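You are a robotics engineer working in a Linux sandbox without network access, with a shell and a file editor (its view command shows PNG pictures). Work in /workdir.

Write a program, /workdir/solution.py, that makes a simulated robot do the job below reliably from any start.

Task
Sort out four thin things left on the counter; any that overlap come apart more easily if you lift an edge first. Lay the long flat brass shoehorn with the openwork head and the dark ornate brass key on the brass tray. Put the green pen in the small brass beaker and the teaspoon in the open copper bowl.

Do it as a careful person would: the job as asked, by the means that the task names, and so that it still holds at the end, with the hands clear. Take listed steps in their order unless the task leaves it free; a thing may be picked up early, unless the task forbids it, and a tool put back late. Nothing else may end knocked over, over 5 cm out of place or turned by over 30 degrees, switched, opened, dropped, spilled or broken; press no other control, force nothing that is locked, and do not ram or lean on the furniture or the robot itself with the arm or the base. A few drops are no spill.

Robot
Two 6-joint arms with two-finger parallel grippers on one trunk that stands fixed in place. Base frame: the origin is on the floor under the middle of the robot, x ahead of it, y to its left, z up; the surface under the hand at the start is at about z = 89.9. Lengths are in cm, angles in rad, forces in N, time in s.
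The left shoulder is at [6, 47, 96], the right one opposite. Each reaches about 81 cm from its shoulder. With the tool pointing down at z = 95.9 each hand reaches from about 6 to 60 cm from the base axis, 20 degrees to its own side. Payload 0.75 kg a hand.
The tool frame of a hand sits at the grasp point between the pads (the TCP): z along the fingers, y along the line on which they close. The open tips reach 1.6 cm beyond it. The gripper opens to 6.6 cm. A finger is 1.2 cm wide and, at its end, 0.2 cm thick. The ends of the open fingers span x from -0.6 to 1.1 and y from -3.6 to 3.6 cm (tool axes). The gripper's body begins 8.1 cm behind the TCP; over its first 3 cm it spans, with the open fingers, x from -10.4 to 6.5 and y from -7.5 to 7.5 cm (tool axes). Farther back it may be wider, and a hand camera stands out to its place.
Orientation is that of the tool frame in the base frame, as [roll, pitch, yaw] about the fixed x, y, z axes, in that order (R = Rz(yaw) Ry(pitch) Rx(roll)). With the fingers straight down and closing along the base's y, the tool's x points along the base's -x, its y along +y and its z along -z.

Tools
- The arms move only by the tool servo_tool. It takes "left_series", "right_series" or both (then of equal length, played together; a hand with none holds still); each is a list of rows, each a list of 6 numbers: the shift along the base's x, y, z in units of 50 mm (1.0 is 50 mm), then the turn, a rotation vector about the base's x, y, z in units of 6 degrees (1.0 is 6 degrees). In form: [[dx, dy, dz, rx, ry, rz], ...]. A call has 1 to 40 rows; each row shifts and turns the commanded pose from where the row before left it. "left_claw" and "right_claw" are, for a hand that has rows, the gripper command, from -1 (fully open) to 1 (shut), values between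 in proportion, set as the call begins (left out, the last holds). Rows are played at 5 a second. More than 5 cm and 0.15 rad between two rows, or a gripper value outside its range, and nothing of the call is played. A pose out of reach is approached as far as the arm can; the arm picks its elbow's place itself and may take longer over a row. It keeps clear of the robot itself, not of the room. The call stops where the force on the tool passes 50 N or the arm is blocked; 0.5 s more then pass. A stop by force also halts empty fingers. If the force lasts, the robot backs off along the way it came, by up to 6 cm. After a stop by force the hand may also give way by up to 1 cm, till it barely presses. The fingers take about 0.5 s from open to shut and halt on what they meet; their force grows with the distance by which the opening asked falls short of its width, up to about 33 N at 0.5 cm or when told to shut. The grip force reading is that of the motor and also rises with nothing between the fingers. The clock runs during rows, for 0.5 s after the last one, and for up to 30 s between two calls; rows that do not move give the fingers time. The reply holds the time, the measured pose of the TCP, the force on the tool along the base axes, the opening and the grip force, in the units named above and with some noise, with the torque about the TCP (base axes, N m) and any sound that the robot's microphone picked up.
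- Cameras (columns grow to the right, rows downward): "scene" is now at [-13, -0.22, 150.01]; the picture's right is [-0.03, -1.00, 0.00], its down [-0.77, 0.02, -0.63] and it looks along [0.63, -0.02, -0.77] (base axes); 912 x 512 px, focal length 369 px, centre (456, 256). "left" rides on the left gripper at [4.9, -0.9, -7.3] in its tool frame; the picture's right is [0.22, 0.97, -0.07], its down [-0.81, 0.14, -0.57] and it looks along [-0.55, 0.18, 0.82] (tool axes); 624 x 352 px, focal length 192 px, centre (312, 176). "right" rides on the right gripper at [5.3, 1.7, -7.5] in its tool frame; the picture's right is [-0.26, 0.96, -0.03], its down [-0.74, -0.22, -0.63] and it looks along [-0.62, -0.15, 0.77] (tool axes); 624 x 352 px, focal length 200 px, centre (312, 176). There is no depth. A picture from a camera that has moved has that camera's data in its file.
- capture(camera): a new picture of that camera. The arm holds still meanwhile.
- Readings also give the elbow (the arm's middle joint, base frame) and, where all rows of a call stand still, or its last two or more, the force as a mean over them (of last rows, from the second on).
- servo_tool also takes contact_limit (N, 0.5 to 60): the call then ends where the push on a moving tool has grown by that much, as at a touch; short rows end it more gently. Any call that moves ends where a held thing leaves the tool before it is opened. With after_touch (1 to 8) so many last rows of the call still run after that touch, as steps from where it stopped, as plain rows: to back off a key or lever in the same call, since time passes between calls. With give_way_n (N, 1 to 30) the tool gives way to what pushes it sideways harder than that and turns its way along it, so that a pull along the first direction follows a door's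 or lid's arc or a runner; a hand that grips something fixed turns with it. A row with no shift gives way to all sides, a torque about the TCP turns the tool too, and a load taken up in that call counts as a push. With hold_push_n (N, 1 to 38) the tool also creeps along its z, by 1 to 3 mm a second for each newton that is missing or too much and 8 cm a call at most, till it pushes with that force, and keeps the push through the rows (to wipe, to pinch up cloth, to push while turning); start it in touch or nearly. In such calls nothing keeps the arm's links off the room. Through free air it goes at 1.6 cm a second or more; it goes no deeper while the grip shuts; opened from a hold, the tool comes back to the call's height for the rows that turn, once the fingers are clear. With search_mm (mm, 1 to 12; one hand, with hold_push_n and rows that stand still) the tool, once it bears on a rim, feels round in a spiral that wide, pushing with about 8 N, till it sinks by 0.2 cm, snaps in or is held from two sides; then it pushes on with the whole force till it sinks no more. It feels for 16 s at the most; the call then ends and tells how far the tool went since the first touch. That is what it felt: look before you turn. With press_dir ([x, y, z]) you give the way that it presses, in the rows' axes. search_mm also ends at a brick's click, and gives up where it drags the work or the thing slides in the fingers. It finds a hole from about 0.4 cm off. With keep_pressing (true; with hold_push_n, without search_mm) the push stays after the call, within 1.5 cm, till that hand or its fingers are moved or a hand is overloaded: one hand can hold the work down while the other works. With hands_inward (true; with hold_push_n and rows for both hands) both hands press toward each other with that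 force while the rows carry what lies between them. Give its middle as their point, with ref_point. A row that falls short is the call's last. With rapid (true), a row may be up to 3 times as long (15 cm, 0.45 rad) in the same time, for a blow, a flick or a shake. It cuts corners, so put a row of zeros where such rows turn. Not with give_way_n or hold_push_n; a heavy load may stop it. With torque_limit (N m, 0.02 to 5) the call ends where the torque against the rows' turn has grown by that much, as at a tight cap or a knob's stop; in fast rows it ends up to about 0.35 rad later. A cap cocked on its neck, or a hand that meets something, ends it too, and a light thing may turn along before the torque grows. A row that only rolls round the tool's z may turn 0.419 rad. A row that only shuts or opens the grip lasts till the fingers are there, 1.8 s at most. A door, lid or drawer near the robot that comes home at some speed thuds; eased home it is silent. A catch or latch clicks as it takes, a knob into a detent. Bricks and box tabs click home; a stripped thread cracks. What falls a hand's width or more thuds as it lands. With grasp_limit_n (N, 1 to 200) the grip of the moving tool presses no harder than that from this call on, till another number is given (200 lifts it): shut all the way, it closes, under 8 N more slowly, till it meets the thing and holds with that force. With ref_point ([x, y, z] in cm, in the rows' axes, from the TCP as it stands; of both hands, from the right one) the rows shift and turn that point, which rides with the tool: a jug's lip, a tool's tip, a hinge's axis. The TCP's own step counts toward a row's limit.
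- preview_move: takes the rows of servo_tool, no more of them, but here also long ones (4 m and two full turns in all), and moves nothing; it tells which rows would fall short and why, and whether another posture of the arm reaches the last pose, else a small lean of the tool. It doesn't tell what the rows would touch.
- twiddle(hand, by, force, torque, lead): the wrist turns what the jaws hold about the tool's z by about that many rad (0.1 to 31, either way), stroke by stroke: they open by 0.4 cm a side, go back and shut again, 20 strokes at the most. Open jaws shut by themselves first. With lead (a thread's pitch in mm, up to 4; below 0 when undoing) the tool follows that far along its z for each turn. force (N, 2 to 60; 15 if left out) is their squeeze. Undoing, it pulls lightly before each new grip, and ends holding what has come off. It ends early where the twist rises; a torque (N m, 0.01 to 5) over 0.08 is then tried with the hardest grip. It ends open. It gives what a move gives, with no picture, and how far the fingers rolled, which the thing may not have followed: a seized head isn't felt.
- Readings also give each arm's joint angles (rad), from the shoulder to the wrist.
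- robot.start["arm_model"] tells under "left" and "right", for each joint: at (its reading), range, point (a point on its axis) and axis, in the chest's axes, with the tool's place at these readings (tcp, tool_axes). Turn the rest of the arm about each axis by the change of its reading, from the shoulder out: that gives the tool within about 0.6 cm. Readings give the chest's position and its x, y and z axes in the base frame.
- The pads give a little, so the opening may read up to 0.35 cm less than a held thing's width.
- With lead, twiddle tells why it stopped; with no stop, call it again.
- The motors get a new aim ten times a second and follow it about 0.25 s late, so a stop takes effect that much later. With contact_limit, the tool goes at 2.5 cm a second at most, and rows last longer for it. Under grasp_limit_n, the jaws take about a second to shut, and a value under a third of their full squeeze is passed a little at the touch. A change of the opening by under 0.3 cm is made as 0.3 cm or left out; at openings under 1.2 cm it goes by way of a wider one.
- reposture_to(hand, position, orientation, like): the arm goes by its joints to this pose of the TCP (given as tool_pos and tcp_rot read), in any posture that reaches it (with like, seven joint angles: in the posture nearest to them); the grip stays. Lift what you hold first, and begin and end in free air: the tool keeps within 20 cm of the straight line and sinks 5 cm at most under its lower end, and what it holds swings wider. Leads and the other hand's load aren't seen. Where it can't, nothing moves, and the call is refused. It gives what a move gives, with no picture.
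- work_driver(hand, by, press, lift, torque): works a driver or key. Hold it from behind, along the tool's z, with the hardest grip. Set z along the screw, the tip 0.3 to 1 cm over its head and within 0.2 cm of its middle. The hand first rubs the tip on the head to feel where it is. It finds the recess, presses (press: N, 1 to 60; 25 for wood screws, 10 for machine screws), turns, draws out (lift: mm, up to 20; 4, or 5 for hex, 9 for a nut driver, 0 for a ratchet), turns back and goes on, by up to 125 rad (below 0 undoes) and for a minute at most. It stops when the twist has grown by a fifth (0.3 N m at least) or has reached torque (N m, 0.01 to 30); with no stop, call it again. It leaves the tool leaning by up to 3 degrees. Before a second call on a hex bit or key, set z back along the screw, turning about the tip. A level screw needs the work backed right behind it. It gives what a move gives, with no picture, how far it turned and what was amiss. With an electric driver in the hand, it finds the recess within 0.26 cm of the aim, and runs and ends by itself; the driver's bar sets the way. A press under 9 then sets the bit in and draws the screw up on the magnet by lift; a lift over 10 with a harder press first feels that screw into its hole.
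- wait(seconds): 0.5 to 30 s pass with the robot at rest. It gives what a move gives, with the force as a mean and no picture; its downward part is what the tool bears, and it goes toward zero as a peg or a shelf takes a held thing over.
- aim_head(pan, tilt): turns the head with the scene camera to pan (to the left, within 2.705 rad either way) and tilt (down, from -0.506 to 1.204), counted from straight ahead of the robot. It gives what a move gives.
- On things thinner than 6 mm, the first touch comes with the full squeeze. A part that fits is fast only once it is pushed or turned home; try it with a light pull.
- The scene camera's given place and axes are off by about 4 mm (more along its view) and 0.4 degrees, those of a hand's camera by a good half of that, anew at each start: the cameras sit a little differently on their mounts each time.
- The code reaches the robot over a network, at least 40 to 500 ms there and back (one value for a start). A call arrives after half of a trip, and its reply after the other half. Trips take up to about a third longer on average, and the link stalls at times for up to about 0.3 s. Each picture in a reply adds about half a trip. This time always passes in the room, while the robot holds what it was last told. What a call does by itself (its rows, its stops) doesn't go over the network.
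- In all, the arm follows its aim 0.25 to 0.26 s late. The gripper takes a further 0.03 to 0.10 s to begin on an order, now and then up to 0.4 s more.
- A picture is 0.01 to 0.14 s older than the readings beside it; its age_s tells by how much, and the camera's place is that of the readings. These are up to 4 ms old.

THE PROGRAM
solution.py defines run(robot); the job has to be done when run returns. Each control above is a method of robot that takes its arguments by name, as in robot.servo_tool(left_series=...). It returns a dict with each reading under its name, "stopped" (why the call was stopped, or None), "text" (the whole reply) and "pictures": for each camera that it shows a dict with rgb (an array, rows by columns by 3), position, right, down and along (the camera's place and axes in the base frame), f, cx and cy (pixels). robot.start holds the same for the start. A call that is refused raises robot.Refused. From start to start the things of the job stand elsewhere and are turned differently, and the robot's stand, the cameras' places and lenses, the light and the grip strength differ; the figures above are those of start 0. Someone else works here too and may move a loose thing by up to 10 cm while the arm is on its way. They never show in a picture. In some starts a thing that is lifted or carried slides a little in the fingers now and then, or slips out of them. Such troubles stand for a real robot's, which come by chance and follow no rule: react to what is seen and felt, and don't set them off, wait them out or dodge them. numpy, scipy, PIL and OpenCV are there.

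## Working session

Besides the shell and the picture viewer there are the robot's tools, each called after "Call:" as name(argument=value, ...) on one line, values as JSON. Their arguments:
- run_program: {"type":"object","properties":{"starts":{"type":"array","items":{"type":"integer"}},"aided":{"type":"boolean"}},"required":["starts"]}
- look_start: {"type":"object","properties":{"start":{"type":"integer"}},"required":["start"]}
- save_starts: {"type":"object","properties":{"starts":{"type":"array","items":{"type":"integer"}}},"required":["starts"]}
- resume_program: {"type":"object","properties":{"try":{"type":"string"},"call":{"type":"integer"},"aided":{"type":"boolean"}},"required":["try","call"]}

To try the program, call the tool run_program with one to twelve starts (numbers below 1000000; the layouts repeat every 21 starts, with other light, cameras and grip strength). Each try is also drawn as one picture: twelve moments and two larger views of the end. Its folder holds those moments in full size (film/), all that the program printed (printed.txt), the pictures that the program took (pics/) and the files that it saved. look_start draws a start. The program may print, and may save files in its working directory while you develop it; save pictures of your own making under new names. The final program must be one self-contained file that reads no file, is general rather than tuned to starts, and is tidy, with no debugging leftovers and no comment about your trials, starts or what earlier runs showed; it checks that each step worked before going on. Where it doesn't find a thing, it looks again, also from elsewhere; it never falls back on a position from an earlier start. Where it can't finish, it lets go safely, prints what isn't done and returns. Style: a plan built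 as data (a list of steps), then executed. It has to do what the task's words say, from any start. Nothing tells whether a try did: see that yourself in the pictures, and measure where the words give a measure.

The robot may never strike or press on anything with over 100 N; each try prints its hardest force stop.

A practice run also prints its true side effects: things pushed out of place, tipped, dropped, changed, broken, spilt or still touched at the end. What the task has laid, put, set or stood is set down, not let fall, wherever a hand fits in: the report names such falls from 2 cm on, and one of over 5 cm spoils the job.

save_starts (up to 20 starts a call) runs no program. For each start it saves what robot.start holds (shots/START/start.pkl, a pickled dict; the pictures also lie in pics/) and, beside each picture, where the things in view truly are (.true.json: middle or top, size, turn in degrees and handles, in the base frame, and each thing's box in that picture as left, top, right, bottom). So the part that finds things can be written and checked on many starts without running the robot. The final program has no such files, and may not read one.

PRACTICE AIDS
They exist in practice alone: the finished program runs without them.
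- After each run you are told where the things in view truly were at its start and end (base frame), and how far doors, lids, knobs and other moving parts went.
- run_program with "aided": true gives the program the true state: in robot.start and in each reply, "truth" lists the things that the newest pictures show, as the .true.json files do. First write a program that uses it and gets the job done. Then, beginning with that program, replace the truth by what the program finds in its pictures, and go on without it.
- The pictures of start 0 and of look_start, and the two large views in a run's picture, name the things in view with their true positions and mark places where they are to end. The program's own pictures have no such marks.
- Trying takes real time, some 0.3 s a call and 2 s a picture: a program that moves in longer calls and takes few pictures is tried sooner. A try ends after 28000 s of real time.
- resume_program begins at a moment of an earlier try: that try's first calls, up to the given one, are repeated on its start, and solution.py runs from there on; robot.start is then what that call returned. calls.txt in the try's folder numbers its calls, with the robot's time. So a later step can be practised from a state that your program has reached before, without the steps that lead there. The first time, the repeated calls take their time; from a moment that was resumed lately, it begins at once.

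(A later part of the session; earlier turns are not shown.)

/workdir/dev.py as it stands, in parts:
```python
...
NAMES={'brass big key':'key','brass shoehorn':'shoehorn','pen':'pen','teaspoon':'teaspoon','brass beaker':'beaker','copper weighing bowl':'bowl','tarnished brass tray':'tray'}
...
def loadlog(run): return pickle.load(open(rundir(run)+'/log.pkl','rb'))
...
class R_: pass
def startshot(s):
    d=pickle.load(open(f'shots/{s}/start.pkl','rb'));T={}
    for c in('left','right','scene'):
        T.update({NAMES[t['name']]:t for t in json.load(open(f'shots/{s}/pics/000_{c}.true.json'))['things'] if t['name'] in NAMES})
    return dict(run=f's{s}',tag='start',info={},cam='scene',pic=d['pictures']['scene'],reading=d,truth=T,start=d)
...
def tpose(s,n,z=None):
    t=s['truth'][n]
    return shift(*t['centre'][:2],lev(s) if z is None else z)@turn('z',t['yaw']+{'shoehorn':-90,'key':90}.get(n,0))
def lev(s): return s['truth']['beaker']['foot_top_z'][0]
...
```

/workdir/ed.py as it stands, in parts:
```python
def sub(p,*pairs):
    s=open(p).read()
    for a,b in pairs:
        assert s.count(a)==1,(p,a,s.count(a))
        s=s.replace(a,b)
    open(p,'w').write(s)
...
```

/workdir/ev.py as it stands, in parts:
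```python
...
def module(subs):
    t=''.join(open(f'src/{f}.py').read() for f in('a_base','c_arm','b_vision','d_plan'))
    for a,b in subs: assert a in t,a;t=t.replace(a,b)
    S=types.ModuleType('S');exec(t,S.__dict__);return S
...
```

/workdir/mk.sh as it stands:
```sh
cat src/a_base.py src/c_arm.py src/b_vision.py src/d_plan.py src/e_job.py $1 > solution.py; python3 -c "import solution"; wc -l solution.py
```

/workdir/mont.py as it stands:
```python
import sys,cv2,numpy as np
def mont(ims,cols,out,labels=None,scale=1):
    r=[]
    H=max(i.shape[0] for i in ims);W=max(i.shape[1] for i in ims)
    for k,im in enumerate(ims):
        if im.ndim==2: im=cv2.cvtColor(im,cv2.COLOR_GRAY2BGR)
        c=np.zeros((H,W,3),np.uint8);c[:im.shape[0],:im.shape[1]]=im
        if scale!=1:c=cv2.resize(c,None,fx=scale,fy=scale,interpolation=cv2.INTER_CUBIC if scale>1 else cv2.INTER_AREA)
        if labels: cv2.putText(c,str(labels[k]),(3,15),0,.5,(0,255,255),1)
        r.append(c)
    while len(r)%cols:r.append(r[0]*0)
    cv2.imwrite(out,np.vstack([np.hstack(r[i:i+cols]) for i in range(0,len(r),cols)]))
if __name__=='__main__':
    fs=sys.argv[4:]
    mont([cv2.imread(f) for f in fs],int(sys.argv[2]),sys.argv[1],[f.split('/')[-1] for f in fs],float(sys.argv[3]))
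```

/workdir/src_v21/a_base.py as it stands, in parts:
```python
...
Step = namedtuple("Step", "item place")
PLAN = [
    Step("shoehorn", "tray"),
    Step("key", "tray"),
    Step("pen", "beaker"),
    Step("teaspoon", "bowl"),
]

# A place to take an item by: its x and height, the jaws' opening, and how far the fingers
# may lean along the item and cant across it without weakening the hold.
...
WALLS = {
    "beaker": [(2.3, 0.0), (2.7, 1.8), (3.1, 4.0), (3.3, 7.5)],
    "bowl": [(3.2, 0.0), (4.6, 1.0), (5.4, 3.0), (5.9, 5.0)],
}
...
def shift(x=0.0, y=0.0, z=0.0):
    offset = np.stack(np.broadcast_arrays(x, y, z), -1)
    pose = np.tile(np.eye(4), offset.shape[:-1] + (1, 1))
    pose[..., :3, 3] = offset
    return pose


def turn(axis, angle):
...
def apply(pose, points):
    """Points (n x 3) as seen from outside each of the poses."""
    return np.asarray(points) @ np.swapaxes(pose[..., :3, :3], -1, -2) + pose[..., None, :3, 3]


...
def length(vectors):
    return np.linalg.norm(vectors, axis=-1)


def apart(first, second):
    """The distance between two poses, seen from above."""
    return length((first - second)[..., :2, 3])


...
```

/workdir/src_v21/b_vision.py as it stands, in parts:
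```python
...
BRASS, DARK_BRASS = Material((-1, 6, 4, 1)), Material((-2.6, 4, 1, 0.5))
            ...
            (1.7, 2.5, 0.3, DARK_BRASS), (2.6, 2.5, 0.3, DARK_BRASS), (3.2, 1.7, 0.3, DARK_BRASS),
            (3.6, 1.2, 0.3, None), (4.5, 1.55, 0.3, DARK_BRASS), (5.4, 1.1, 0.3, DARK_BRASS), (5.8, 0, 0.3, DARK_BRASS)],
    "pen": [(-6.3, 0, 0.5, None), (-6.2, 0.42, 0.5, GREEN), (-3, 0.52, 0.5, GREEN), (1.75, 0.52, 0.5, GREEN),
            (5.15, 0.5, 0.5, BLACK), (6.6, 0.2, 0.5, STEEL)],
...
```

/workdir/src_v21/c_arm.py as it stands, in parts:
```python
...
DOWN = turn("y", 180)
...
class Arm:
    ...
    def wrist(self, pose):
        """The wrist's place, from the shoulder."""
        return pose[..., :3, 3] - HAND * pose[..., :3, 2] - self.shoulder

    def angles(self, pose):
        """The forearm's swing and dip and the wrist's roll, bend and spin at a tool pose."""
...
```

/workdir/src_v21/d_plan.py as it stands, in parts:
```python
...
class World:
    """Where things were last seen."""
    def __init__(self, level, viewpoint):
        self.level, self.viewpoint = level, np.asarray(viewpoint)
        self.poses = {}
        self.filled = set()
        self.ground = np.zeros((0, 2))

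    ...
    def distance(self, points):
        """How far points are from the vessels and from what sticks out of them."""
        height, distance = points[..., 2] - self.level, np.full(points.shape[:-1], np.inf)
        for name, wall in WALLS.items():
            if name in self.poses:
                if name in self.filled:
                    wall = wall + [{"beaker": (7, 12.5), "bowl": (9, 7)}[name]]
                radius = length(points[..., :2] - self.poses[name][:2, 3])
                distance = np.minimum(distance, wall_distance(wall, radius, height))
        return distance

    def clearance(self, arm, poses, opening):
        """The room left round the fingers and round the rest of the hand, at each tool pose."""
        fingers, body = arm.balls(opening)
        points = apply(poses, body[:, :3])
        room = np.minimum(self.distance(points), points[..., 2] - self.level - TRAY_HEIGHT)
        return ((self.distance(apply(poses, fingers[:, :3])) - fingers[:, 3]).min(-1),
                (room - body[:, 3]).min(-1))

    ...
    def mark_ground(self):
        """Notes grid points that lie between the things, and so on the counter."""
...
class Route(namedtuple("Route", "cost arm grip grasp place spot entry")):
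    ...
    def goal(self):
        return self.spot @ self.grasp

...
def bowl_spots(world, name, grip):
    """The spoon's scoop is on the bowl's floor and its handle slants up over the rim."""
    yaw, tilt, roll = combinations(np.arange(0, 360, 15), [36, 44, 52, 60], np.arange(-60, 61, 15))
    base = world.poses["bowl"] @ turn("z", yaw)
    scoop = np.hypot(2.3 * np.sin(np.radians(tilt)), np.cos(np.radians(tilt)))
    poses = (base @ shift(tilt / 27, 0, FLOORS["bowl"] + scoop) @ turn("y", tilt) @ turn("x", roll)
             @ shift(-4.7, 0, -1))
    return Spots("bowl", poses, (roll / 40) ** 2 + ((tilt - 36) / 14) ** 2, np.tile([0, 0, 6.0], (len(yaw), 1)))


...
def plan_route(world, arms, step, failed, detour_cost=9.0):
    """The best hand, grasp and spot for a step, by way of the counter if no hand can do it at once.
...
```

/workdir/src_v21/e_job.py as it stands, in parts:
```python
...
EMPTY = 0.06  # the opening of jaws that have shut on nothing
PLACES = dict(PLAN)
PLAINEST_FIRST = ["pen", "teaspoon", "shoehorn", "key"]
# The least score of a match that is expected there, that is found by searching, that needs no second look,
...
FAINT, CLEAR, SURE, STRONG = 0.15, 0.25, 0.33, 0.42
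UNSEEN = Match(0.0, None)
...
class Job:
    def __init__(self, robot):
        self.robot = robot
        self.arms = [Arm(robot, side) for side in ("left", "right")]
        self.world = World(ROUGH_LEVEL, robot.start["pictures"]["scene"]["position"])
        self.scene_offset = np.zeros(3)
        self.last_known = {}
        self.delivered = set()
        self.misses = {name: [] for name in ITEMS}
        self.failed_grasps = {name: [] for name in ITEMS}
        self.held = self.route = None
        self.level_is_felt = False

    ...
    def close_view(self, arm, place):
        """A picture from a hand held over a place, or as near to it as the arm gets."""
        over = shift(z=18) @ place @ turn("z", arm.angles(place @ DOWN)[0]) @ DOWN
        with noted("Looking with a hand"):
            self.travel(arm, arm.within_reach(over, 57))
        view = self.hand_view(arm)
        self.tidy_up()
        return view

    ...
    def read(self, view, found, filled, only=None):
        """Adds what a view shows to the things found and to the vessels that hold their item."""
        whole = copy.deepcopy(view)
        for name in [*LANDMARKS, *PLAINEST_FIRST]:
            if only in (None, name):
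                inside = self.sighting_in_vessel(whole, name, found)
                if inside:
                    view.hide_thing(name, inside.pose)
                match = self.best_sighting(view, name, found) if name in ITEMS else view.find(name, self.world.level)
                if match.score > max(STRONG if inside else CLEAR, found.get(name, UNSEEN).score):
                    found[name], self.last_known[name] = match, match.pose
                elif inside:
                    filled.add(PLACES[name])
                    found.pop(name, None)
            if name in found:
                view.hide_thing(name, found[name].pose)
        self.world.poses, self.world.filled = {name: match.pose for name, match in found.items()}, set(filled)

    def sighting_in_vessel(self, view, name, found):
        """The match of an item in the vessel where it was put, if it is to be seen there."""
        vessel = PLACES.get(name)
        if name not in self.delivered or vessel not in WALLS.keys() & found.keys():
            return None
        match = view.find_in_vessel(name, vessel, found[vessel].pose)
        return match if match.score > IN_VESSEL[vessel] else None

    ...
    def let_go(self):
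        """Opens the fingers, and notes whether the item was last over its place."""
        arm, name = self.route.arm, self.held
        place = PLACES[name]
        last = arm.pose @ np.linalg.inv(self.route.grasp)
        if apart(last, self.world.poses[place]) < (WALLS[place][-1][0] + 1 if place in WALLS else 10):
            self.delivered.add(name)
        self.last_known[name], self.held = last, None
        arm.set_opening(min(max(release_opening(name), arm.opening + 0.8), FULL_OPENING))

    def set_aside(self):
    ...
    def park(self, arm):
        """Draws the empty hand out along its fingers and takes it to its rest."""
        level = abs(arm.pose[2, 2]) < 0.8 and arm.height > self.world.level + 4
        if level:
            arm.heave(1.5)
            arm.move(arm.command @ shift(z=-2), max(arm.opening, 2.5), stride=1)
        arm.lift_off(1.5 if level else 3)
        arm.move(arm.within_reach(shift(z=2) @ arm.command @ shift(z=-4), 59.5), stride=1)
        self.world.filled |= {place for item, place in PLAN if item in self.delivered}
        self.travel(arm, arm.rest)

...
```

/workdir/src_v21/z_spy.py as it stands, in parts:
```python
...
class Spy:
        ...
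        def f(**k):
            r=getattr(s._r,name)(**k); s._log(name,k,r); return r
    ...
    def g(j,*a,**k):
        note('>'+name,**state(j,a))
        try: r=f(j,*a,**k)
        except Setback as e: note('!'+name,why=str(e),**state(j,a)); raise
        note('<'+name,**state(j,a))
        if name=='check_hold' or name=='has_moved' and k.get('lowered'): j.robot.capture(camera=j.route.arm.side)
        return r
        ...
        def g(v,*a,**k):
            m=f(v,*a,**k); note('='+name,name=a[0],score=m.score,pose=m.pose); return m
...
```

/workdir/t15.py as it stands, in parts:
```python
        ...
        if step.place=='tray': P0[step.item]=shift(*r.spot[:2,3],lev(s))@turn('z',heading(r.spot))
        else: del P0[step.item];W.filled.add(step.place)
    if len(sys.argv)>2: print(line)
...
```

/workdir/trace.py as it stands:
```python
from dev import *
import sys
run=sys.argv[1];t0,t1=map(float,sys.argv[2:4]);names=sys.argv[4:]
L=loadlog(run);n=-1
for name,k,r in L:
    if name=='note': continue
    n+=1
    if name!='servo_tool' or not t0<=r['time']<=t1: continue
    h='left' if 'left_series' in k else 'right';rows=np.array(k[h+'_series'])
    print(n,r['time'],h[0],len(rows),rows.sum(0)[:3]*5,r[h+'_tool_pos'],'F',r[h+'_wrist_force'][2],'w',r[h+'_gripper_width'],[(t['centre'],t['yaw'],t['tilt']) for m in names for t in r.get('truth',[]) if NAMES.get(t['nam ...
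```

View /workdir/tmp/z.png

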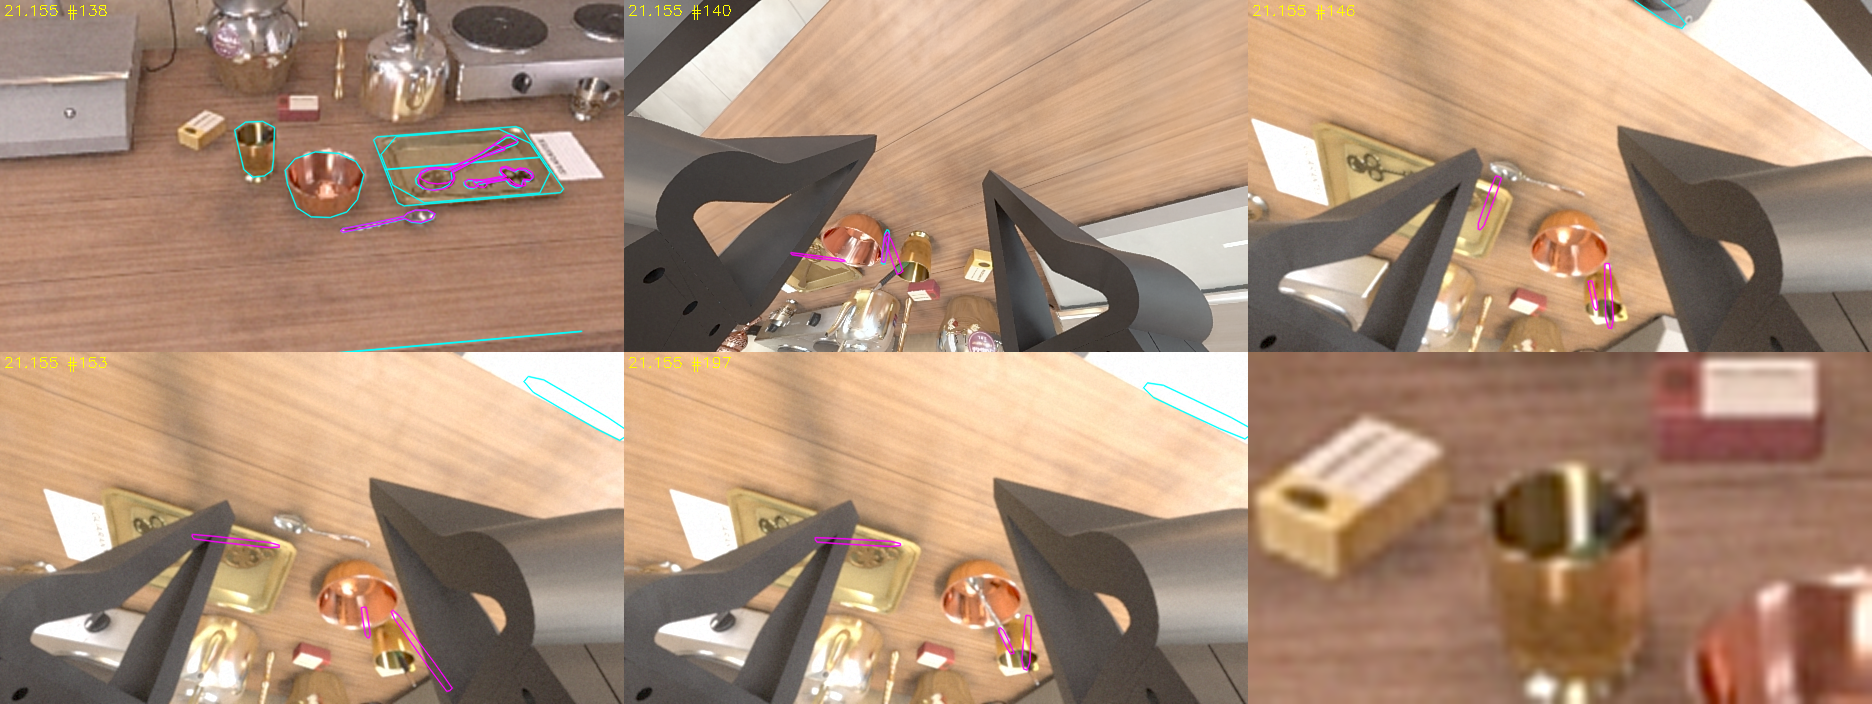

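```bash
cd /workdir; cat > t28.py <<'EOF'
"""spoon routes under different tilt costs"""
import ev,sys
from dev import *
V=[[],[('((tilt - 36) / 14) ** 2','((tilt - 36) / 9) ** 2')],[('((tilt - 36) / 14) ** 2','((tilt - 36) / 6) ** 2')]]
M=[ev.module(v) for v in V]
for st in [*range(20),185,24,117]:
    s=startshot(st);P0={k:tpose(s,k) for k in s['truth'] if k not in('pen','shoehorn','key')};line='%3d'%st
    for S in M:
        r_=R_();r_.start=s['start'];A=[S.Arm(r_,h) for h in('left','right')]
        W=S.World(lev(s),s['pic']['position']);W.poses={k:tpose(s,k) for k in s['truth']};W.mark_ground();W.poses=dict(P0);W.filled={'beaker'}
        r=S.plan_route(W,A,PLAN[3],[]);g=P0['teaspoon']@r.grasp;f,b=W.clearance(r.arm,r.goal[None],1.7)
        line+=' | %s>%s %4.1f g%+.0f l%+3.0f c%+3.0f s%+.0f t%2.0f r%+3.0f %.0f/%.0f f%.1f b%.1f'%(r.arm.side[0],r.place[:2],r.cost,r.grip.x,np.degrees(np.arcsin(g[2,0])),np.degrees(np.arcsin(g[2,1])),r.grasp[0,0],np.degrees(np.arcsin(abs(r.spot[2,0]))),np.degrees(np.arctan2(r.spot[2,1],r.spot[2,2])),length(r.arm.wrist(g)),length(r.arm.wrist(r.above)),f[0],b[0])
    print(line)
EOF
python3 t28.py; for r in 185 24 117 174; do python3 rep.py 21.$r | grep "^ #" | tail -1 | cut -c1-12; done; python3 trace.py 21.117 283 306 teaspoon | cut -c1-170
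```

```text
  0 | r>bo  3.6 g+0 l -7 c -7 s+1 t52 r +0 57/57 f1.3 b2.0 | r>bo  4.5 g+0 l +7 c +7 s-1 t44 r +0 57/59 f1.6 b2.3 | r>bo  5.5 g+0 l +7 c +7 s-1 t44 r +0 57/59 f1.6 b2.3
  1 | r>bo  9.3 g+0 l -7 c-14 s+1 t60 r-15 58/59 f1.3 b1.7 | r>bo 13.5 g+0 l -7 c-14 s+1 t60 r-15 58/59 f1.3 b1.7 | r>bo 20.5 g-2 l-14 c-14 s+1 t52 r+30 57/59 f0.9 b0.7
  2 | l>bo  4.5 g+0 l+14 c-14 s+1 t44 r+15 58/57 f1.5 b2.2 | l>bo  5.0 g+0 l+14 c-14 s+1 t44 r+15 58/57 f1.5 b2.2 | l>bo  5.7 g+0 l+14 c-14 s+1 t36 r+15 58/59 f1.1 b2.5
  3 | r>bo  6.7 g+0 l -7 c-14 s+1 t52 r-15 58/59 f1.6 b2.1 | r>bo  8.6 g+0 l -7 c-14 s+1 t52 r-15 58/59 f1.6 b2.1 | r>bo  9.8 g+0 l-20 c-14 s+1 t44 r-15 54/59 f1.0 b1.0
  4 | r>bo  5.6 g+0 l -7 c-14 s+1 t52 r-15 56/59 f1.6 b2.1 | r>bo  6.8 g+0 l-21 c +0 s+1 t44 r +0 57/59 f1.0 b1.1 | r>bo  7.8 g+0 l-21 c +0 s+1 t44 r +0 57/59 f1.0 b1.1
  5 | r>bo  6.2 g+0 l-14 c-14 s+1 t44 r-15 57/59 f1.5 b1.3 | r>bo  6.6 g+0 l-14 c-14 s+1 t44 r-15 57/59 f1.5 b1.3 | r>bo  7.6 g+0 l-14 c-14 s+1 t44 r-15 57/59 f1.5 b1.3
  6 | r>bo  7.3 g+0 l-14 c-14 s+1 t52 r-15 57/59 f1.1 b1.7 | r>bo  9.1 g+0 l-14 c-14 s+1 t52 r-15 57/59 f1.1 b1.7 | l>bo 11.6 g-2 l+34 c-14 s+1 t44 r+45 56/59 f1.5 b1.9
  7 | l>bo  5.7 g-2 l+21 c -7 s+1 t44 r-60 55/58 f1.4 b2.9 | l>bo  6.2 g-2 l+21 c -7 s+1 t44 r-60 55/58 f1.4 b2.9 | l>bo  7.2 g-2 l+21 c -7 s+1 t44 r-60 55/58 f1.4 b2.9
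  8 | r>bo  2.2 g+0 l +7 c +7 s-1 t44 r +0 57/58 f1.6 b2.3 | r>bo  2.6 g+0 l+14 c +7 s-1 t36 r +0 56/58 f1.4 b2.0 | r>bo  2.6 g+0 l+14 c +7 s-1 t36 r +0 56/58 f1.4 b2.0
  9 | l>bo  3.2 g+0 l +7 c-14 s+1 t44 r +0 57/56 f2.2 b2.6 | l>bo  3.6 g+0 l +7 c-14 s+1 t44 r +0 57/56 f2.2 b2.6 | l>bo  4.0 g+0 l +7 c-21 s+1 t36 r +0 55/57 f1.5 b2.2
 10 | l>bo  4.2 g-2 l-14 c+14 s-1 t44 r+30 56/57 f1.7 b3.4 | l>bo  4.6 g-2 l-14 c+14 s-1 t44 r+30 56/57 f1.7 b3.4 | l>bo  5.6 g-2 l-14 c+14 s-1 t44 r+30 56/57 f1.7 b3.4
 11 | r>bo  8.3 g+0 l-20 c-14 s+1 t44 r-15 57/59 f1.0 b1.2 | r>bo  8.8 g+0 l-20 c-14 s+1 t44 r-15 57/59 f1.0 b1.2 | r>bo  9.7 g+0 l-20 c-14 s+1 t44 r-15 57/59 f1.0 b1.2
 12 | r>bo  7.5 g+0 l -0 c-14 s+1 t60 r +0 58/59 f1.4 b2.5 | l>bo  8.7 g-2 l+28 c -7 s+1 t44 r-60 57/59 f1.6 b2.4 | l>bo  9.5 g-2 l+28 c -7 s+1 t36 r-60 57/57 f0.6 b2.2
 13 | l>bo  4.3 g+0 l+21 c -7 s+1 t44 r+30 58/58 f1.2 b2.7 | l>bo  4.8 g+0 l+21 c -7 s+1 t44 r+30 58/58 f1.2 b2.7 | l>bo  5.8 g+0 l+21 c -7 s+1 t44 r+30 58/58 f1.2 b2.7
 14 | r>bo  7.2 g+0 l-14 c-14 s+1 t52 r-15 55/59 f1.1 b1.6 | l>bo  7.9 g-2 l+27 c-14 s+1 t44 r+45 56/58 f1.3 b4.1 | l>bo  8.9 g-2 l+27 c-14 s+1 t44 r+45 56/58 f1.3 b4.1
 15 | r>bo  3.4 g+0 l -7 c -7 s+1 t52 r +0 56/58 f1.3 b1.9 | r>bo  5.3 g+0 l -7 c -7 s+1 t52 r +0 56/58 f1.3 b1.9 | r>bo  6.7 g+0 l-14 c +0 s+1 t44 r +0 56/59 f1.5 b1.1
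 16 | r>bo 10.8 g+0 l-13 c-21 s+1 t52 r-15 58/59 f0.9 b1.8 | r>bo 12.6 g+0 l-13 c-21 s+1 t52 r-15 58/59 f0.9 b1.8 | l>bo 16.0 g+0 l+24 c-28 s+1 t44 r+30 57/58 f0.3 b2.0
 17 | r>bo  2.6 g+0 l +7 c +7 s-1 t44 r +0 56/59 f1.6 b2.3 | r>bo  3.0 g+0 l +7 c +7 s-1 t44 r +0 56/59 f1.6 b2.3 | r>bo  3.8 g+0 l+14 c +7 s-1 t36 r +0 54/59 f1.4 b2.0
 18 | r>bo  2.9 g+0 l -7 c -7 s+1 t52 r +0 56/57 f1.3 b2.0 | r>bo  4.0 g+0 l +7 c +7 s-1 t44 r +0 56/59 f1.6 b2.3 | r>bo  5.0 g+0 l +7 c +7 s-1 t44 r +0 56/59 f1.6 b2.3
 19 | r>bo  4.0 g+0 l -7 c-14 s+1 t52 r-15 56/58 f1.6 b2.1 | r>bo  5.8 g+0 l -7 c-14 s+1 t52 r-15 56/58 f1.6 b2.1 | r>bo  6.9 g+0 l-14 c-14 s+1 t44 r-15 55/59 f1.5 b1.3
185 | r>bo  2.5 g+0 l +7 c +7 s-1 t44 r +0 56/59 f1.6 b2.3 | r>bo  3.0 g+0 l +7 c +7 s-1 t44 r +0 56/59 f1.6 b2.3 | r>bo  3.7 g+0 l+14 c +7 s-1 t36 r +0 54/59 f1.4 b2.0
 24 | r>bo  6.9 g+0 l-14 c-14 s+1 t52 r-15 56/59 f1.1 b1.6 | r>bo  8.8 g+0 l-14 c-14 s+1 t52 r-15 56/59 f1.1 b1.6 | r>bo  9.9 g+0 l-21 c -7 s+1 t44 r +0 56/58 f0.7 b0.9
117 | r>bo  6.8 g+0 l -7 c-14 s+1 t60 r-15 56/58 f1.3 b1.8 | r>bo  8.5 g+0 l-21 c +0 s+1 t44 r +0 56/59 f1.0 b1.0 | l>bo  9.5 g-2 l+28 c -7 s+1 t36 r-60 57/57 f0.6 b2.2
 #187 t278  
 #187 t317  
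 #193 t318  
 #180 t289  
170 283.4 r 4 [0. 0. 0.] [47.26, -5.17, 91.76] F 0.0 w 0.46 [([47.5, -4.8, 90.8], -91.0, 1)]
172 285.4 r 5 [0.13 0.15 4.16] [47.28, -5.06, 92.78] F -6.4 w 0.46 [([47.5, -4.7, 91.8], -91.0, 1)]
173 287.0 r 5 [-0.01 -0.01  1.98] [47.29, -5.02, 94.47] F -10.5 w 0.46 [([47.6, -4.6, 93.5], -91.0, 3)]
175 292.2 r 21 [11.41  8.42  5.81] [58.74, 3.56, 103.2] F 8.3 w 0.46 [([59.2, 4.7, 103.0], -124.0, 60)]
176 293.3 r 2 [0.37 0.16 0.  ] [59.08, 3.71, 102.49] F -7.0 w 0.46 [([59.6, 4.9, 102.2], -125.0, 59)]
177 294.6 r 3 [0.03 0.01 0.86] [59.14, 3.73, 103.36] F -7.8 w 0.46 [([59.6, 4.9, 103.1], -125.0, 59)]
180 297.3 r 7 [-0.03 -0.01 -2.5 ] [59.21, 3.76, 101.12] F 7.1 w 0.46 [([59.7, 5.0, 100.9], -125.0, 60)]
181 299.4 r 7 [-0.1  -0.04 -2.5 ] [59.09, 3.65, 98.44] F 4.8 w 0.46 [([59.5, 4.8, 98.2], -125.0, 60)]
182 300.6 r 3 [ 0.02  0.07 -0.97] [59.16, 3.71, 98.08] F 6.2 w 0.46 [([59.6, 4.9, 97.8], -124.0, 60)]
183 301.9 r 3 [-0.05  0.01 -0.72] [59.06, 3.64, 97.29] F 7.3 w 0.46 [([59.5, 4.8, 97.0], -124.0, 60)]
184 303.0 r 2 [ 0.05  0.08 -0.3 ] [59.11, 3.63, 96.95] F 5.6 w 0.46 [([59.5, 4.9, 96.7], -124.0, 60)]
187 305.8 r 4 [0. 0. 0.] [59.11, 3.64, 96.95] F 1.2 w 1.67 [([60.6, 6.3, 93.7], -120.0, 32)]
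```

```bash
cd /workdir; cat > t29.py <<'EOF'
"""state at release against rest"""
from dev import *
import sys
for a in sys.argv[2:]:
  for run in [a+'.'+d.split('start')[1] for d in sorted(glob.glob('runs/%03d_*'%int(a)))]:
    try: L=loadlog(run)
    except Exception: continue
    T={}
    for name,k,r in L:
        if name!='note':
            for t in r.get('truth',[]):
                if t['name'] in NAMES:T[NAMES[t['name']]]=t
            continue
        it=sys.argv[1];v=dict(PLAN)[it]
        if k=='>take' and T: c0=np.array(T[v]['centre'])
        if k=='>let_go' and r['held']==it and T: A=T[it];ro=r['route']
        if k=='>let_go': h=r['held']
        if k=='<let_go' and h==it and T and ro['place']==v:
            B=T[it];z=T['tray']['foot_top_z'][0]
            print(run,ro['side'][0],'plan t%.0f'%np.degrees(np.arcsin(abs(ro['spot'][2,0]))),'tilt',A['tilt'],B['tilt'],'foot %.1f %.1f'%(A['foot_top_z'][0]-z,B['foot_top_z'][0]-z),'fall %.1f'%(A['centre'][2]-B['centre'][2]),'moved %.1f'%length(c0-T[v]['centre']))
EOF
python3 t29.py teaspoon 13 14 15 21
```

```text
13.15 r plan t52 tilt 54 34 foot -0.4 -0.7 fall 2.0 moved 0.0
13.16 r plan t52 tilt 53 33 foot 0.5 -0.6 fall 2.6 moved 0.1
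13.17 r plan t52 tilt 52 35 foot 0.5 -0.8 fall 2.9 moved 8.4
13.18 r plan t52 tilt 50 35 foot 0.2 -0.8 fall 2.4 moved 0.0
13.19 r plan t52 tilt 94 33 foot 0.2 -0.6 fall 2.3 moved 0.0
13.21 r plan t52 tilt 92 30 foot -0.5 -0.5 fall 1.7 moved 0.0
13.22 r plan t60 tilt 95 31 foot -0.4 -0.6 fall 2.5 moved 1.0
13.29 r plan t44 tilt 39 28 foot -0.4 -0.4 fall 0.9 moved 0.0
14.18 r plan t52 tilt 49 29 foot 0.2 -0.5 fall 2.4 moved 0.0
14.22 r plan t60 tilt 108 114 foot 0.0 0.0 fall 0.2 moved 0.0
14.25 r plan t52 tilt 54 29 foot 0.0 -0.4 fall 2.5 moved 0.0
14.40 r plan t52 tilt 55 30 foot 0.1 -0.5 fall 2.5 moved 0.0
15.25 l plan t44 tilt 58 29 foot 0.3 -0.4 fall 3.0 moved 0.0
15.42 r plan t44 tilt 45 32 foot -0.4 -0.6 fall 1.5 moved 0.0
15.44 l plan t44 tilt 49 33 foot -0.3 -0.7 fall 1.9 moved 0.1
15.45 r plan t60 tilt 64 32 foot 0.1 -0.5 fall 2.9 moved 0.0
15.46 l plan t44 tilt 57 31 foot 0.6 -0.5 fall 3.1 moved 0.1
15.47 r plan t44 tilt 48 35 foot 1.2 -0.7 fall 3.0 moved 0.0
15.49 l plan t44 tilt 62 29 foot -0.9 -0.6 fall 1.3 moved 0.0
15.50 r plan t44 tilt 41 30 foot -0.4 -0.5 fall 1.1 moved 0.0
15.53 r plan t44 tilt 44 29 foot 0.3 -0.4 fall 2.0 moved 0.0
15.54 r plan t52 tilt 58 35 foot -0.3 -0.8 fall 2.3 moved 0.0
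21.117 r plan t60 tilt 60 32 foot 0.1 -0.7 fall 3.0 moved 0.1
21.155 r plan t36 tilt 39 30 foot -0.7 -0.4 fall 0.3 moved 0.0
21.166 r plan t52 tilt 52 31 foot -0.1 -0.6 fall 2.2 moved 0.0
21.174 r plan t52 tilt 56 34 foot -0.2 -0.7 fall 2.3 moved 0.0
21.185 r plan t52 tilt 58 33 foot 0.4 -0.7 fall 2.9 moved 0.1
21.24 r plan t52 tilt 49 35 foot 0.5 -0.7 fall 2.6 moved 0.0
21.46 l plan t44 tilt 59 29 foot 0.6 -0.4 fall 3.2 moved 0.0
21.49 l plan t44 tilt 64 32 foot -0.8 -0.7 fall 1.5 moved 0.0
```

```bash
cd /workdir; python3 - <<'E'
s=open('t28.py').read()
i=s.index('V=[');j=s.index('\n',i)
s=s[:i]+"""T=('((tilt - 36) / 14) ** 2','((tilt - 36) / 10) ** 2');G=('[36, 44, 52, 60]','np.arange(36, 61, 6)');Z=('FLOORS["bowl"] + scoop','scoop')
X=('shift(tilt / 27, 0,','shift(tilt / 24, 0,');E=('np.tile([0, 0, 6.0], (len(yaw), 1))','np.tile([-1, 0, 6.0], (len(yaw), 1))')
V=[[],[T,G,Z],[T,G,Z,E]]"""+s[j:]
s=s.replace(" %.0f/%.0f f"," h%.1f f").replace("length(r.arm.wrist(g)),length(r.arm.wrist(r.above))","apply(r.spot,[[0,0,.7]])[0,2]-lev(s)-3.65")
open('t28.py','w').write(s)
E
python3 t28.py
```

```text
  0 | r>bo  3.6 g+0 l -7 c -7 s+1 t52 r +0 h2.3 f1.3 b2.0 | r>bo  5.0 g+0 l -7 c-14 s+1 t48 r-15 h1.5 f1.4 b1.7 | r>bo  4.1 g+0 l +7 c +7 s-1 t42 r +0 h1.0 f1.3 b2.2
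  1 | r>bo  9.3 g+0 l -7 c-14 s+1 t60 r-15 h2.8 f1.3 b1.7 | r>bo 14.7 g-2 l-14 c-14 s+1 t60 r+15 h2.3 f1.5 b1.3 | r>bo 14.2 g-2 l-14 c-14 s+1 t60 r +0 h2.3 f2.1 b1.3
  2 | l>bo  4.5 g+0 l+14 c-14 s+1 t44 r+15 h1.7 f1.5 b2.2 | l>bo  6.0 g+0 l+14 c-14 s+1 t48 r+15 h1.5 f1.2 b3.0 | l>bo  5.7 g+0 l+20 c-14 s+1 t42 r+15 h1.0 f1.3 b2.7
  3 | r>bo  6.7 g+0 l -7 c-14 s+1 t52 r-15 h2.3 f1.6 b2.1 | r>bo  8.0 g+0 l-14 c-14 s+1 t48 r-15 h1.5 f0.9 b1.3 | r>bo  8.1 g+0 l-14 c-14 s+1 t48 r-15 h1.5 f0.9 b1.3
  4 | r>bo  5.6 g+0 l -7 c-14 s+1 t52 r-15 h2.3 f1.6 b2.1 | r>bo  7.2 g+0 l -7 c-14 s+1 t54 r-15 h1.9 f1.1 b2.2 | r>bo  6.8 g+0 l -7 c-14 s+1 t54 r-15 h1.9 f1.1 b2.2
  5 | r>bo  6.2 g+0 l-14 c-14 s+1 t44 r-15 h1.7 f1.5 b1.3 | r>bo  7.4 g+0 l-14 c-14 s+1 t48 r-15 h1.5 f0.9 b1.6 | r>bo  7.2 g+0 l-14 c-14 s+1 t42 r-15 h1.0 f1.2 b1.1
  6 | r>bo  7.3 g+0 l-14 c-14 s+1 t52 r-15 h2.3 f1.1 b1.7 | l>bo 11.9 g-2 l+35 c -7 s+1 t48 r+60 h1.6 f1.1 b1.7 | l>bo 11.4 g-2 l+35 c -7 s+1 t48 r+60 h1.6 f1.1 b1.7
  7 | l>bo  5.7 g-2 l+21 c -7 s+1 t44 r-60 h1.8 f1.4 b2.9 | l>bo  6.5 g-2 l+21 c -7 s+1 t48 r-60 h1.6 f1.5 b2.6 | l>bo  6.3 g-2 l+21 c -7 s+1 t48 r-60 h1.6 f1.5 b2.6
  8 | r>bo  2.2 g+0 l +7 c +7 s-1 t44 r +0 h1.7 f1.6 b2.3 | r>bo  3.0 g+0 l +7 c +7 s-1 t42 r +0 h1.0 f1.3 b2.2 | r>bo  2.5 g+0 l +7 c +7 s-1 t42 r +0 h1.0 f1.3 b2.2
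  9 | l>bo  3.2 g+0 l +7 c-14 s+1 t44 r +0 h1.7 f2.2 b2.6 | l>bo  3.5 g+0 l +7 c-14 s+1 t42 r +0 h1.0 f1.8 b2.6 | l>bo  3.3 g+0 l +7 c-14 s+1 t42 r +0 h1.0 f1.8 b2.6
 10 | l>bo  4.2 g-2 l-14 c+14 s-1 t44 r+30 h1.7 f1.7 b3.4 | l>bo  5.3 g-2 l-14 c+14 s-1 t42 r+30 h1.0 f1.0 b3.1 | l>bo  4.8 g-2 l+14 c -7 s+1 t42 r+30 h1.0 f1.4 b3.7
 11 | r>bo  8.3 g+0 l-20 c-14 s+1 t44 r-15 h1.7 f1.0 b1.2 | r>bo 10.0 g+0 l-14 c-14 s+1 t48 r-15 h1.5 f0.9 b1.5 | r>bo  9.6 g+0 l-14 c-14 s+1 t48 r-15 h1.5 f0.9 b1.5
 12 | r>bo  7.5 g+0 l -0 c-14 s+1 t60 r +0 h2.8 f1.4 b2.5 | r>bo  8.5 g+0 l -7 c-14 s+1 t54 r-15 h1.9 f1.1 b1.7 | r>bo  7.9 g+0 l -7 c-14 s+1 t54 r-15 h1.9 f1.1 b1.7
 13 | l>bo  4.3 g+0 l+21 c -7 s+1 t44 r+30 h1.7 f1.2 b2.7 | l>bo  4.8 g-2 l+14 c -7 s+1 t42 r-45 h1.0 f1.4 b2.1 | l>bo  4.4 g-2 l+21 c -7 s+1 t42 r-45 h1.0 f1.5 b2.4
 14 | r>bo  7.2 g+0 l-14 c-14 s+1 t52 r-15 h2.3 f1.1 b1.6 | l>bo  8.3 g-2 l-27 c+14 s-1 t48 r+45 h1.5 f1.3 b2.2 | l>bo  8.1 g-2 l+35 c -7 s+1 t42 r+45 h1.0 f1.0 b3.1
 15 | r>bo  3.4 g+0 l -7 c -7 s+1 t52 r +0 h2.3 f1.3 b1.9 | r>bo  6.7 g+0 l-14 c +0 s+1 t48 r +0 h1.5 f0.9 b1.2 | r>bo  5.3 g+0 l -7 c -7 s+1 t48 r +0 h1.5 f1.1 b1.6
 16 | r>bo 10.8 g+0 l-13 c-21 s+1 t52 r-15 h2.3 f0.9 b1.8 | l>bo 16.4 g+0 l+24 c-28 s+1 t54 r+30 h2.0 f0.6 b3.2 | l>bo 15.8 g+0 l+26 c-21 s+1 t48 r+30 h1.5 f0.5 b2.8
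 17 | r>bo  2.6 g+0 l +7 c +7 s-1 t44 r +0 h1.7 f1.6 b2.3 | r>bo  3.6 g+0 l +7 c +7 s-1 t42 r +0 h1.0 f1.3 b2.2 | r>bo  2.8 g+0 l +7 c +7 s-1 t42 r +0 h1.0 f1.3 b2.2
 18 | r>bo  2.9 g+0 l -7 c -7 s+1 t52 r +0 h2.3 f1.3 b2.0 | r>bo  4.4 g+0 l -7 c -7 s+1 t48 r +0 h1.5 f1.1 b1.6 | r>bo  3.6 g+0 l +7 c +7 s-1 t42 r +0 h1.0 f1.3 b2.2
 19 | r>bo  4.0 g+0 l -7 c-14 s+1 t52 r-15 h2.3 f1.6 b2.1 | r>bo  5.9 g+0 l -7 c-14 s+1 t48 r-15 h1.5 f1.4 b1.7 | r>bo  5.1 g+0 l -7 c-14 s+1 t48 r-15 h1.5 f1.4 b1.7
185 | r>bo  2.5 g+0 l +7 c +7 s-1 t44 r +0 h1.7 f1.6 b2.3 | r>bo  3.6 g+0 l +7 c +7 s-1 t42 r +0 h1.0 f1.3 b2.2 | r>bo  2.8 g+0 l +7 c +7 s-1 t42 r +0 h1.0 f1.3 b2.2
 24 | r>bo  6.9 g+0 l-14 c-14 s+1 t52 r-15 h2.3 f1.1 b1.6 | r>bo  8.2 g+0 l-14 c-14 s+1 t48 r-15 h1.5 f0.9 b1.3 | r>bo  8.1 g+0 l-14 c-14 s+1 t48 r-15 h1.5 f0.9 b1.3
117 | r>bo  6.8 g+0 l -7 c-14 s+1 t60 r-15 h2.8 f1.3 b1.8 | r>bo  8.0 g+0 l -7 c-14 s+1 t54 r-15 h1.9 f1.1 b2.1 | r>bo  7.5 g+0 l -7 c-14 s+1 t54 r-15 h1.9 f1.1 b2.1
```

```bash
cd /workdir; for r in 13.19 14.22; do python3 trace.py $r 0 900 teaspoon | awk '/w 0\.[0-9]* /' | tail -11 | cut -c1-150; python3 - <<E
from dev import *
L=loadlog('$r');print([t['centre'] for t in L[0][2]['truth'] if 'bowl' in t['name']])
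E
done; sed -n '/def lower_to/,$p' src/c_arm.py | head -5
```

```text
182 281.1 r 5 [0.15 0.08 4.2 ] [57.76, -17.11, 92.85] F -2.2 w 0.2 [([57.7, -17.2, 92.2], -91.0, 72)]
183 282.7 r 5 [-0.03 -0.02  2.36] [57.75, -17.13, 95.04] F -5.3 w 0.2 [([57.7, -17.2, 94.3], -91.0, 71)]
185 288.4 r 25 [ 8.6  10.81  4.93] [66.68, -6.56, 102.45] F 5.4 w 0.2 [([66.8, -5.9, 102.0], -157.0, 94)]
186 289.6 r 3 [-0.24  0.07  0.55] [66.57, -6.46, 102.35] F 3.1 w 0.2 [([66.7, -5.8, 101.9], -156.0, 94)]
187 290.8 r 3 [-0.13 -0.03  0.95] [66.33, -6.49, 102.15] F -5.5 w 0.2 [([66.5, -5.9, 101.7], -156.0, 94)]
188 292.2 r 4 [ 0.11 -0.    1.15] [66.37, -6.47, 104.33] F -6.8 w 0.2 [([66.5, -5.9, 103.9], -156.0, 94)]
191 294.7 r 7 [ 0.07 -0.02 -2.5 ] [66.5, -6.44, 101.96] F 4.6 w 0.2 [([66.6, -5.8, 101.6], -156.0, 94)]
192 296.7 r 7 [-0.06 -0.05 -2.5 ] [66.4, -6.5, 99.21] F 4.1 w 0.2 [([66.5, -5.9, 98.8], -156.0, 94)]
193 298.3 r 5 [ 0.04  0.01 -1.54] [66.35, -6.49, 98.23] F 5.0 w 0.2 [([66.5, -5.8, 97.8], -156.0, 94)]
194 299.5 r 3 [ 0.09 -0.   -0.86] [66.37, -6.48, 97.78] F 5.3 w 0.2 [([66.5, -5.8, 97.4], -156.0, 94)]
195 300.6 r 3 [ 0.07 -0.01 -0.54] [66.35, -6.47, 96.92] F 5.0 w 0.2 [([66.5, -5.8, 96.5], -156.0, 94)]
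[[66.2, -7.4, 92.9]]
165 281.5 r 4 [0. 0. 0.] [53.89, -9.34, 91.26] F 7.5 w 0.19 [([53.7, -9.1, 90.5], -93.0, 67)]
167 283.5 r 5 [0.17 0.13 4.07] [53.87, -9.33, 92.02] F 2.2 w 0.19 [([53.7, -9.1, 91.3], -93.0, 67)]
168 285.3 r 5 [0.   0.   2.24] [53.93, -9.22, 94.06] F -1.9 w 0.19 [([53.9, -9.0, 93.1], -82.0, 75)]
170 291.1 r 24 [10.08 10.57  5.49] [64.04, 1.51, 101.49] F -1.1 w 0.18 [([63.2, 3.5, 100.7], 147.0, 106)]
171 292.7 r 4 [0.36 0.29 1.01] [64.47, 1.86, 102.59] F -3.7 w 0.18 [([63.7, 3.8, 101.8], 145.0, 106)]
174 295.6 r 7 [-0.07 -0.06 -2.5 ] [64.44, 1.87, 99.78] F 4.2 w 0.18 [([63.6, 3.9, 99.0], 146.0, 106)]
175 297.6 r 6 [-0.04 -0.07 -2.3 ] [64.25, 1.82, 97.6] F 2.6 w 0.18 [([63.4, 3.8, 96.8], 146.0, 106)]
176 298.9 r 3 [ 0.15 -0.02 -0.77] [64.31, 1.85, 97.29] F 5.0 w 0.18 [([63.4, 3.9, 96.5], 146.0, 106)]
177 300.2 r 3 [ 0.09 -0.05 -0.55] [64.42, 1.84, 97.29] F 5.7 w 0.18 [([63.5, 3.9, 96.5], 144.0, 106)]
178 301.5 r 3 [-0.02 -0.04 -0.55] [64.53, 1.79, 97.26] F 7.9 w 0.19 [([63.6, 3.8, 96.4], 144.0, 107)]
179 302.8 r 3 [-0.13  0.01 -0.53] [64.7, 1.67, 97.17] F 7.1 w 0.19 [([63.7, 3.8, 96.4], 144.0, 108)]
[[64.8, 2.1, 92.0]]
    def lower_to(self, pose, reserve=0.0):
        """Lowers the tool to a pose and at most the reserve beyond; tells whether it met something."""
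        heights = [self.height]
        while self.height > pose[2, 3] - reserve + 0.15:
            step = np.clip(0.7 * (self.height - pose[2, 3] - reserve), 0.3 + 0.2 * max(self.sag, 0), 2.5)
```

```bash
cd /workdir; cat > e.py <<'EOF'
from ed import *
sub('src/d_plan.py',('((tilt - 36) / 14) ** 2','((tilt - 36) / 10) ** 2'),('[36, 44, 52, 60]','np.arange(36, 61, 6)'),
 ('np.hypot(2.3 * np.sin(np.radians(tilt)), np.cos(np.radians(tilt)))','np.hypot(1.8 * np.sin(np.radians(tilt)), 0.5 * np.cos(np.radians(tilt)))'),
 ('np.tile([0, 0, 6.0], (len(yaw), 1))','np.tile([-1, 0, 6.0], (len(yaw), 1))'),
 ('''        self.filled = set()
''','''        self.delivered = set()  # items that were let go over their place
        self.filled = set()  # vessels seen to hold their item
'''),
 ('if name in self.filled:','if name in map(PLACES.get, self.delivered):'))
sub('src/a_base.py',('''    Step("teaspoon", "bowl"),
]
''','''    Step("teaspoon", "bowl"),
]
PLACES = dict(PLAN)
'''))
p='src/e_job.py'
sub(p,('PLACES = dict(PLAN)\n',''),('        self.delivered = set()\n',''),
 ('        self.world.filled |= {place for item, place in PLAN if item in self.delivered}\n',''),
 ('''        """A picture from a hand held over a place, or as near to it as the arm gets."""
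        over = shift(z=18) @ place @ turn("z", arm.angles(place @ DOWN)[0]) @ DOWN
''','''        """A picture from a hand that points at a place from above, leaning the more the farther off that is."""
        lean = np.clip(1.3 * (apart(place, shift(*arm.shoulder)) - 45), 0, 35)
        over = (place @ turn("z", arm.angles(place @ DOWN)[0]) @ shift(-2 - 18 * np.tan(np.radians(lean)), 0, 18)
                @ turn("y", -lean) @ DOWN)
'''),
 ('''                if match.score > max(STRONG if inside else CLEAR, found.get(name, UNSEEN).score):
''','''                least = STRONG if inside else SURE if self.was_put_in_vessel(name) else CLEAR
                if match.score > max(least, found.get(name, UNSEEN).score):
'''),
 ('''    def sighting_in_vessel(self''','''    def was_put_in_vessel(self, name):
        return name in self.delivered and PLACES[name] in WALLS

    def sighting_in_vessel(self'''),
 ('if name not in self.delivered or vessel not in WALLS.keys() & found.keys():','if not self.was_put_in_vessel(name) or vessel not in found:'))
s=open(p).read().replace('self.delivered','self.world.delivered');open(p,'w').write(s)
sub('src/b_vision.py',('''            (3.6, 1.2, 0.3, None), (4.5, 1.55, 0.3, DARK_BRASS), (5.4, 1.1, 0.3, DARK_BRASS), (5.8, 0, 0.3, DARK_BRASS)],''','''            (3.6, 1.2, 0.3, None), (4.5, 1.55, 0.3, DARK_BRASS), (5.4, 1.1, 0.3, DARK_BRASS),
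            (5.8, 0, 0.3, DARK_BRASS)],'''))
sub('t15.py',('W.filled.add(step.place)','W.delivered.add(step.item)'))
EOF
python3 e.py; grep -n "delivered\|filled" src/e_job.py src/d_plan.py | cut -c1-170; timeout 500 python3 mock.py 0 4,blind 7,gone | grep -v Done; sh mk.sh src/z_spy.py
```

```text
src/e_job.py:70:        found, filled = {}, set()
src/e_job.py:71:        self.read(self.scene_view(), found, filled)
src/e_job.py:76:                    if step.place not in filled and found.get(name, UNSEEN).score < least:
src/e_job.py:77:                        self.read(self.close_view(arm, place), found, filled, only=name)
src/e_job.py:82:    def read(self, view, found, filled, only=None):
src/e_job.py:95:                    filled.add(PLACES[name])
src/e_job.py:99:        self.world.poses, self.world.filled = {name: match.pose for name, match in found.items()}, set(filled)
src/e_job.py:102:        return name in self.world.delivered and PLACES[name] in WALLS
src/e_job.py:122:            expected = name in self.world.delivered and PLACES[name] == "tray" and lies_on_tray(name, pose, tray)
src/e_job.py:129:            return step.place in self.world.filled
src/e_job.py:220:        self.world.delivered.discard(name)
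src/e_job.py:277:            self.world.delivered.add(name)
src/d_plan.py:24:        self.delivered = set()  # items that were let go over their place
src/d_plan.py:25:        self.filled = set()  # vessels seen to hold their item
src/d_plan.py:41:                if name in map(PLACES.get, self.delivered):
== start 0 []
  calls 168 inside {'pen': 'beaker', 'teaspoon': 'bowl'} [0.4, -0.2] 4s
== start 4 ['blind']
  calls 172 inside {'pen': 'beaker', 'teaspoon': 'bowl'} [0.4, -0.0] 4s
== start 7 ['gone']
The teaspoon: the bowl is not to be seen
The teaspoon: the bowl is not to be seen
The teaspoon: the bowl is not to be seen
Not done: teaspoon to the bowl
  calls 164 inside {'pen': 'beaker'} [0.4, 0.1] 2s
1167 solution.py
```

```bash
cd /workdir; cat > e.py <<'EOF'
from ed import *
sub('src/d_plan.py',('map(PLACES.get, self.delivered)','map(PLACES.get, self.delivered - self.poses.keys())'))
sub('src/e_job.py',('''        self.last_known[name], self.held = last, None
''','''        self.last_known[name], self.held = last, None
        del self.world.poses[name]
'''))
EOF
python3 e.py; cat > src/z_blind.py <<'EOF'

def _blind():
    f=Job.best_sighting;g=Job.sighting_in_vessel
    Job.best_sighting=lambda j,v,n,fo: UNSEEN if v.focus>300 and j.level_is_felt else f(j,v,n,fo)
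    Job.sighting_in_vessel=lambda j,v,n,fo: None if v.focus>300 else g(j,v,n,fo)
_blind()
EOF
cat mk.sh; timeout 500 python3 mock.py 0 3,slip | grep -v Done; sh mk.sh src/z_spy.py src/z_blind.py; tail -3 solution.py
```

```text
cat src/a_base.py src/c_arm.py src/b_vision.py src/d_plan.py src/e_job.py $1 > solution.py; python3 -c "import solution"; wc -l solution.py
== start 0 []
  calls 168 inside {'pen': 'beaker', 'teaspoon': 'bowl'} [0.4, -0.2] 4s
== start 3 ['slip']
  [slip pen]
  [slip teaspoon]
  calls 168 inside {'pen': 'beaker', 'teaspoon': 'bowl'} [0.4, 0.0] 4s
1168 solution.py
    try: _run(Spy(robot))
    except Exception: print(traceback.format_exc())
    finally: pickle.dump(LOG,open('log.pkl','wb'))
```

```bash
cd /workdir; sed -i 's/\$1/$@/' mk.sh; sh mk.sh src/z_spy.py src/z_blind.py; tail -2 solution.py
```

```text
1174 solution.py
    Job.sighting_in_vessel=lambda j,v,n,fo: None if v.focus>300 else g(j,v,n,fo)
_blind()
```

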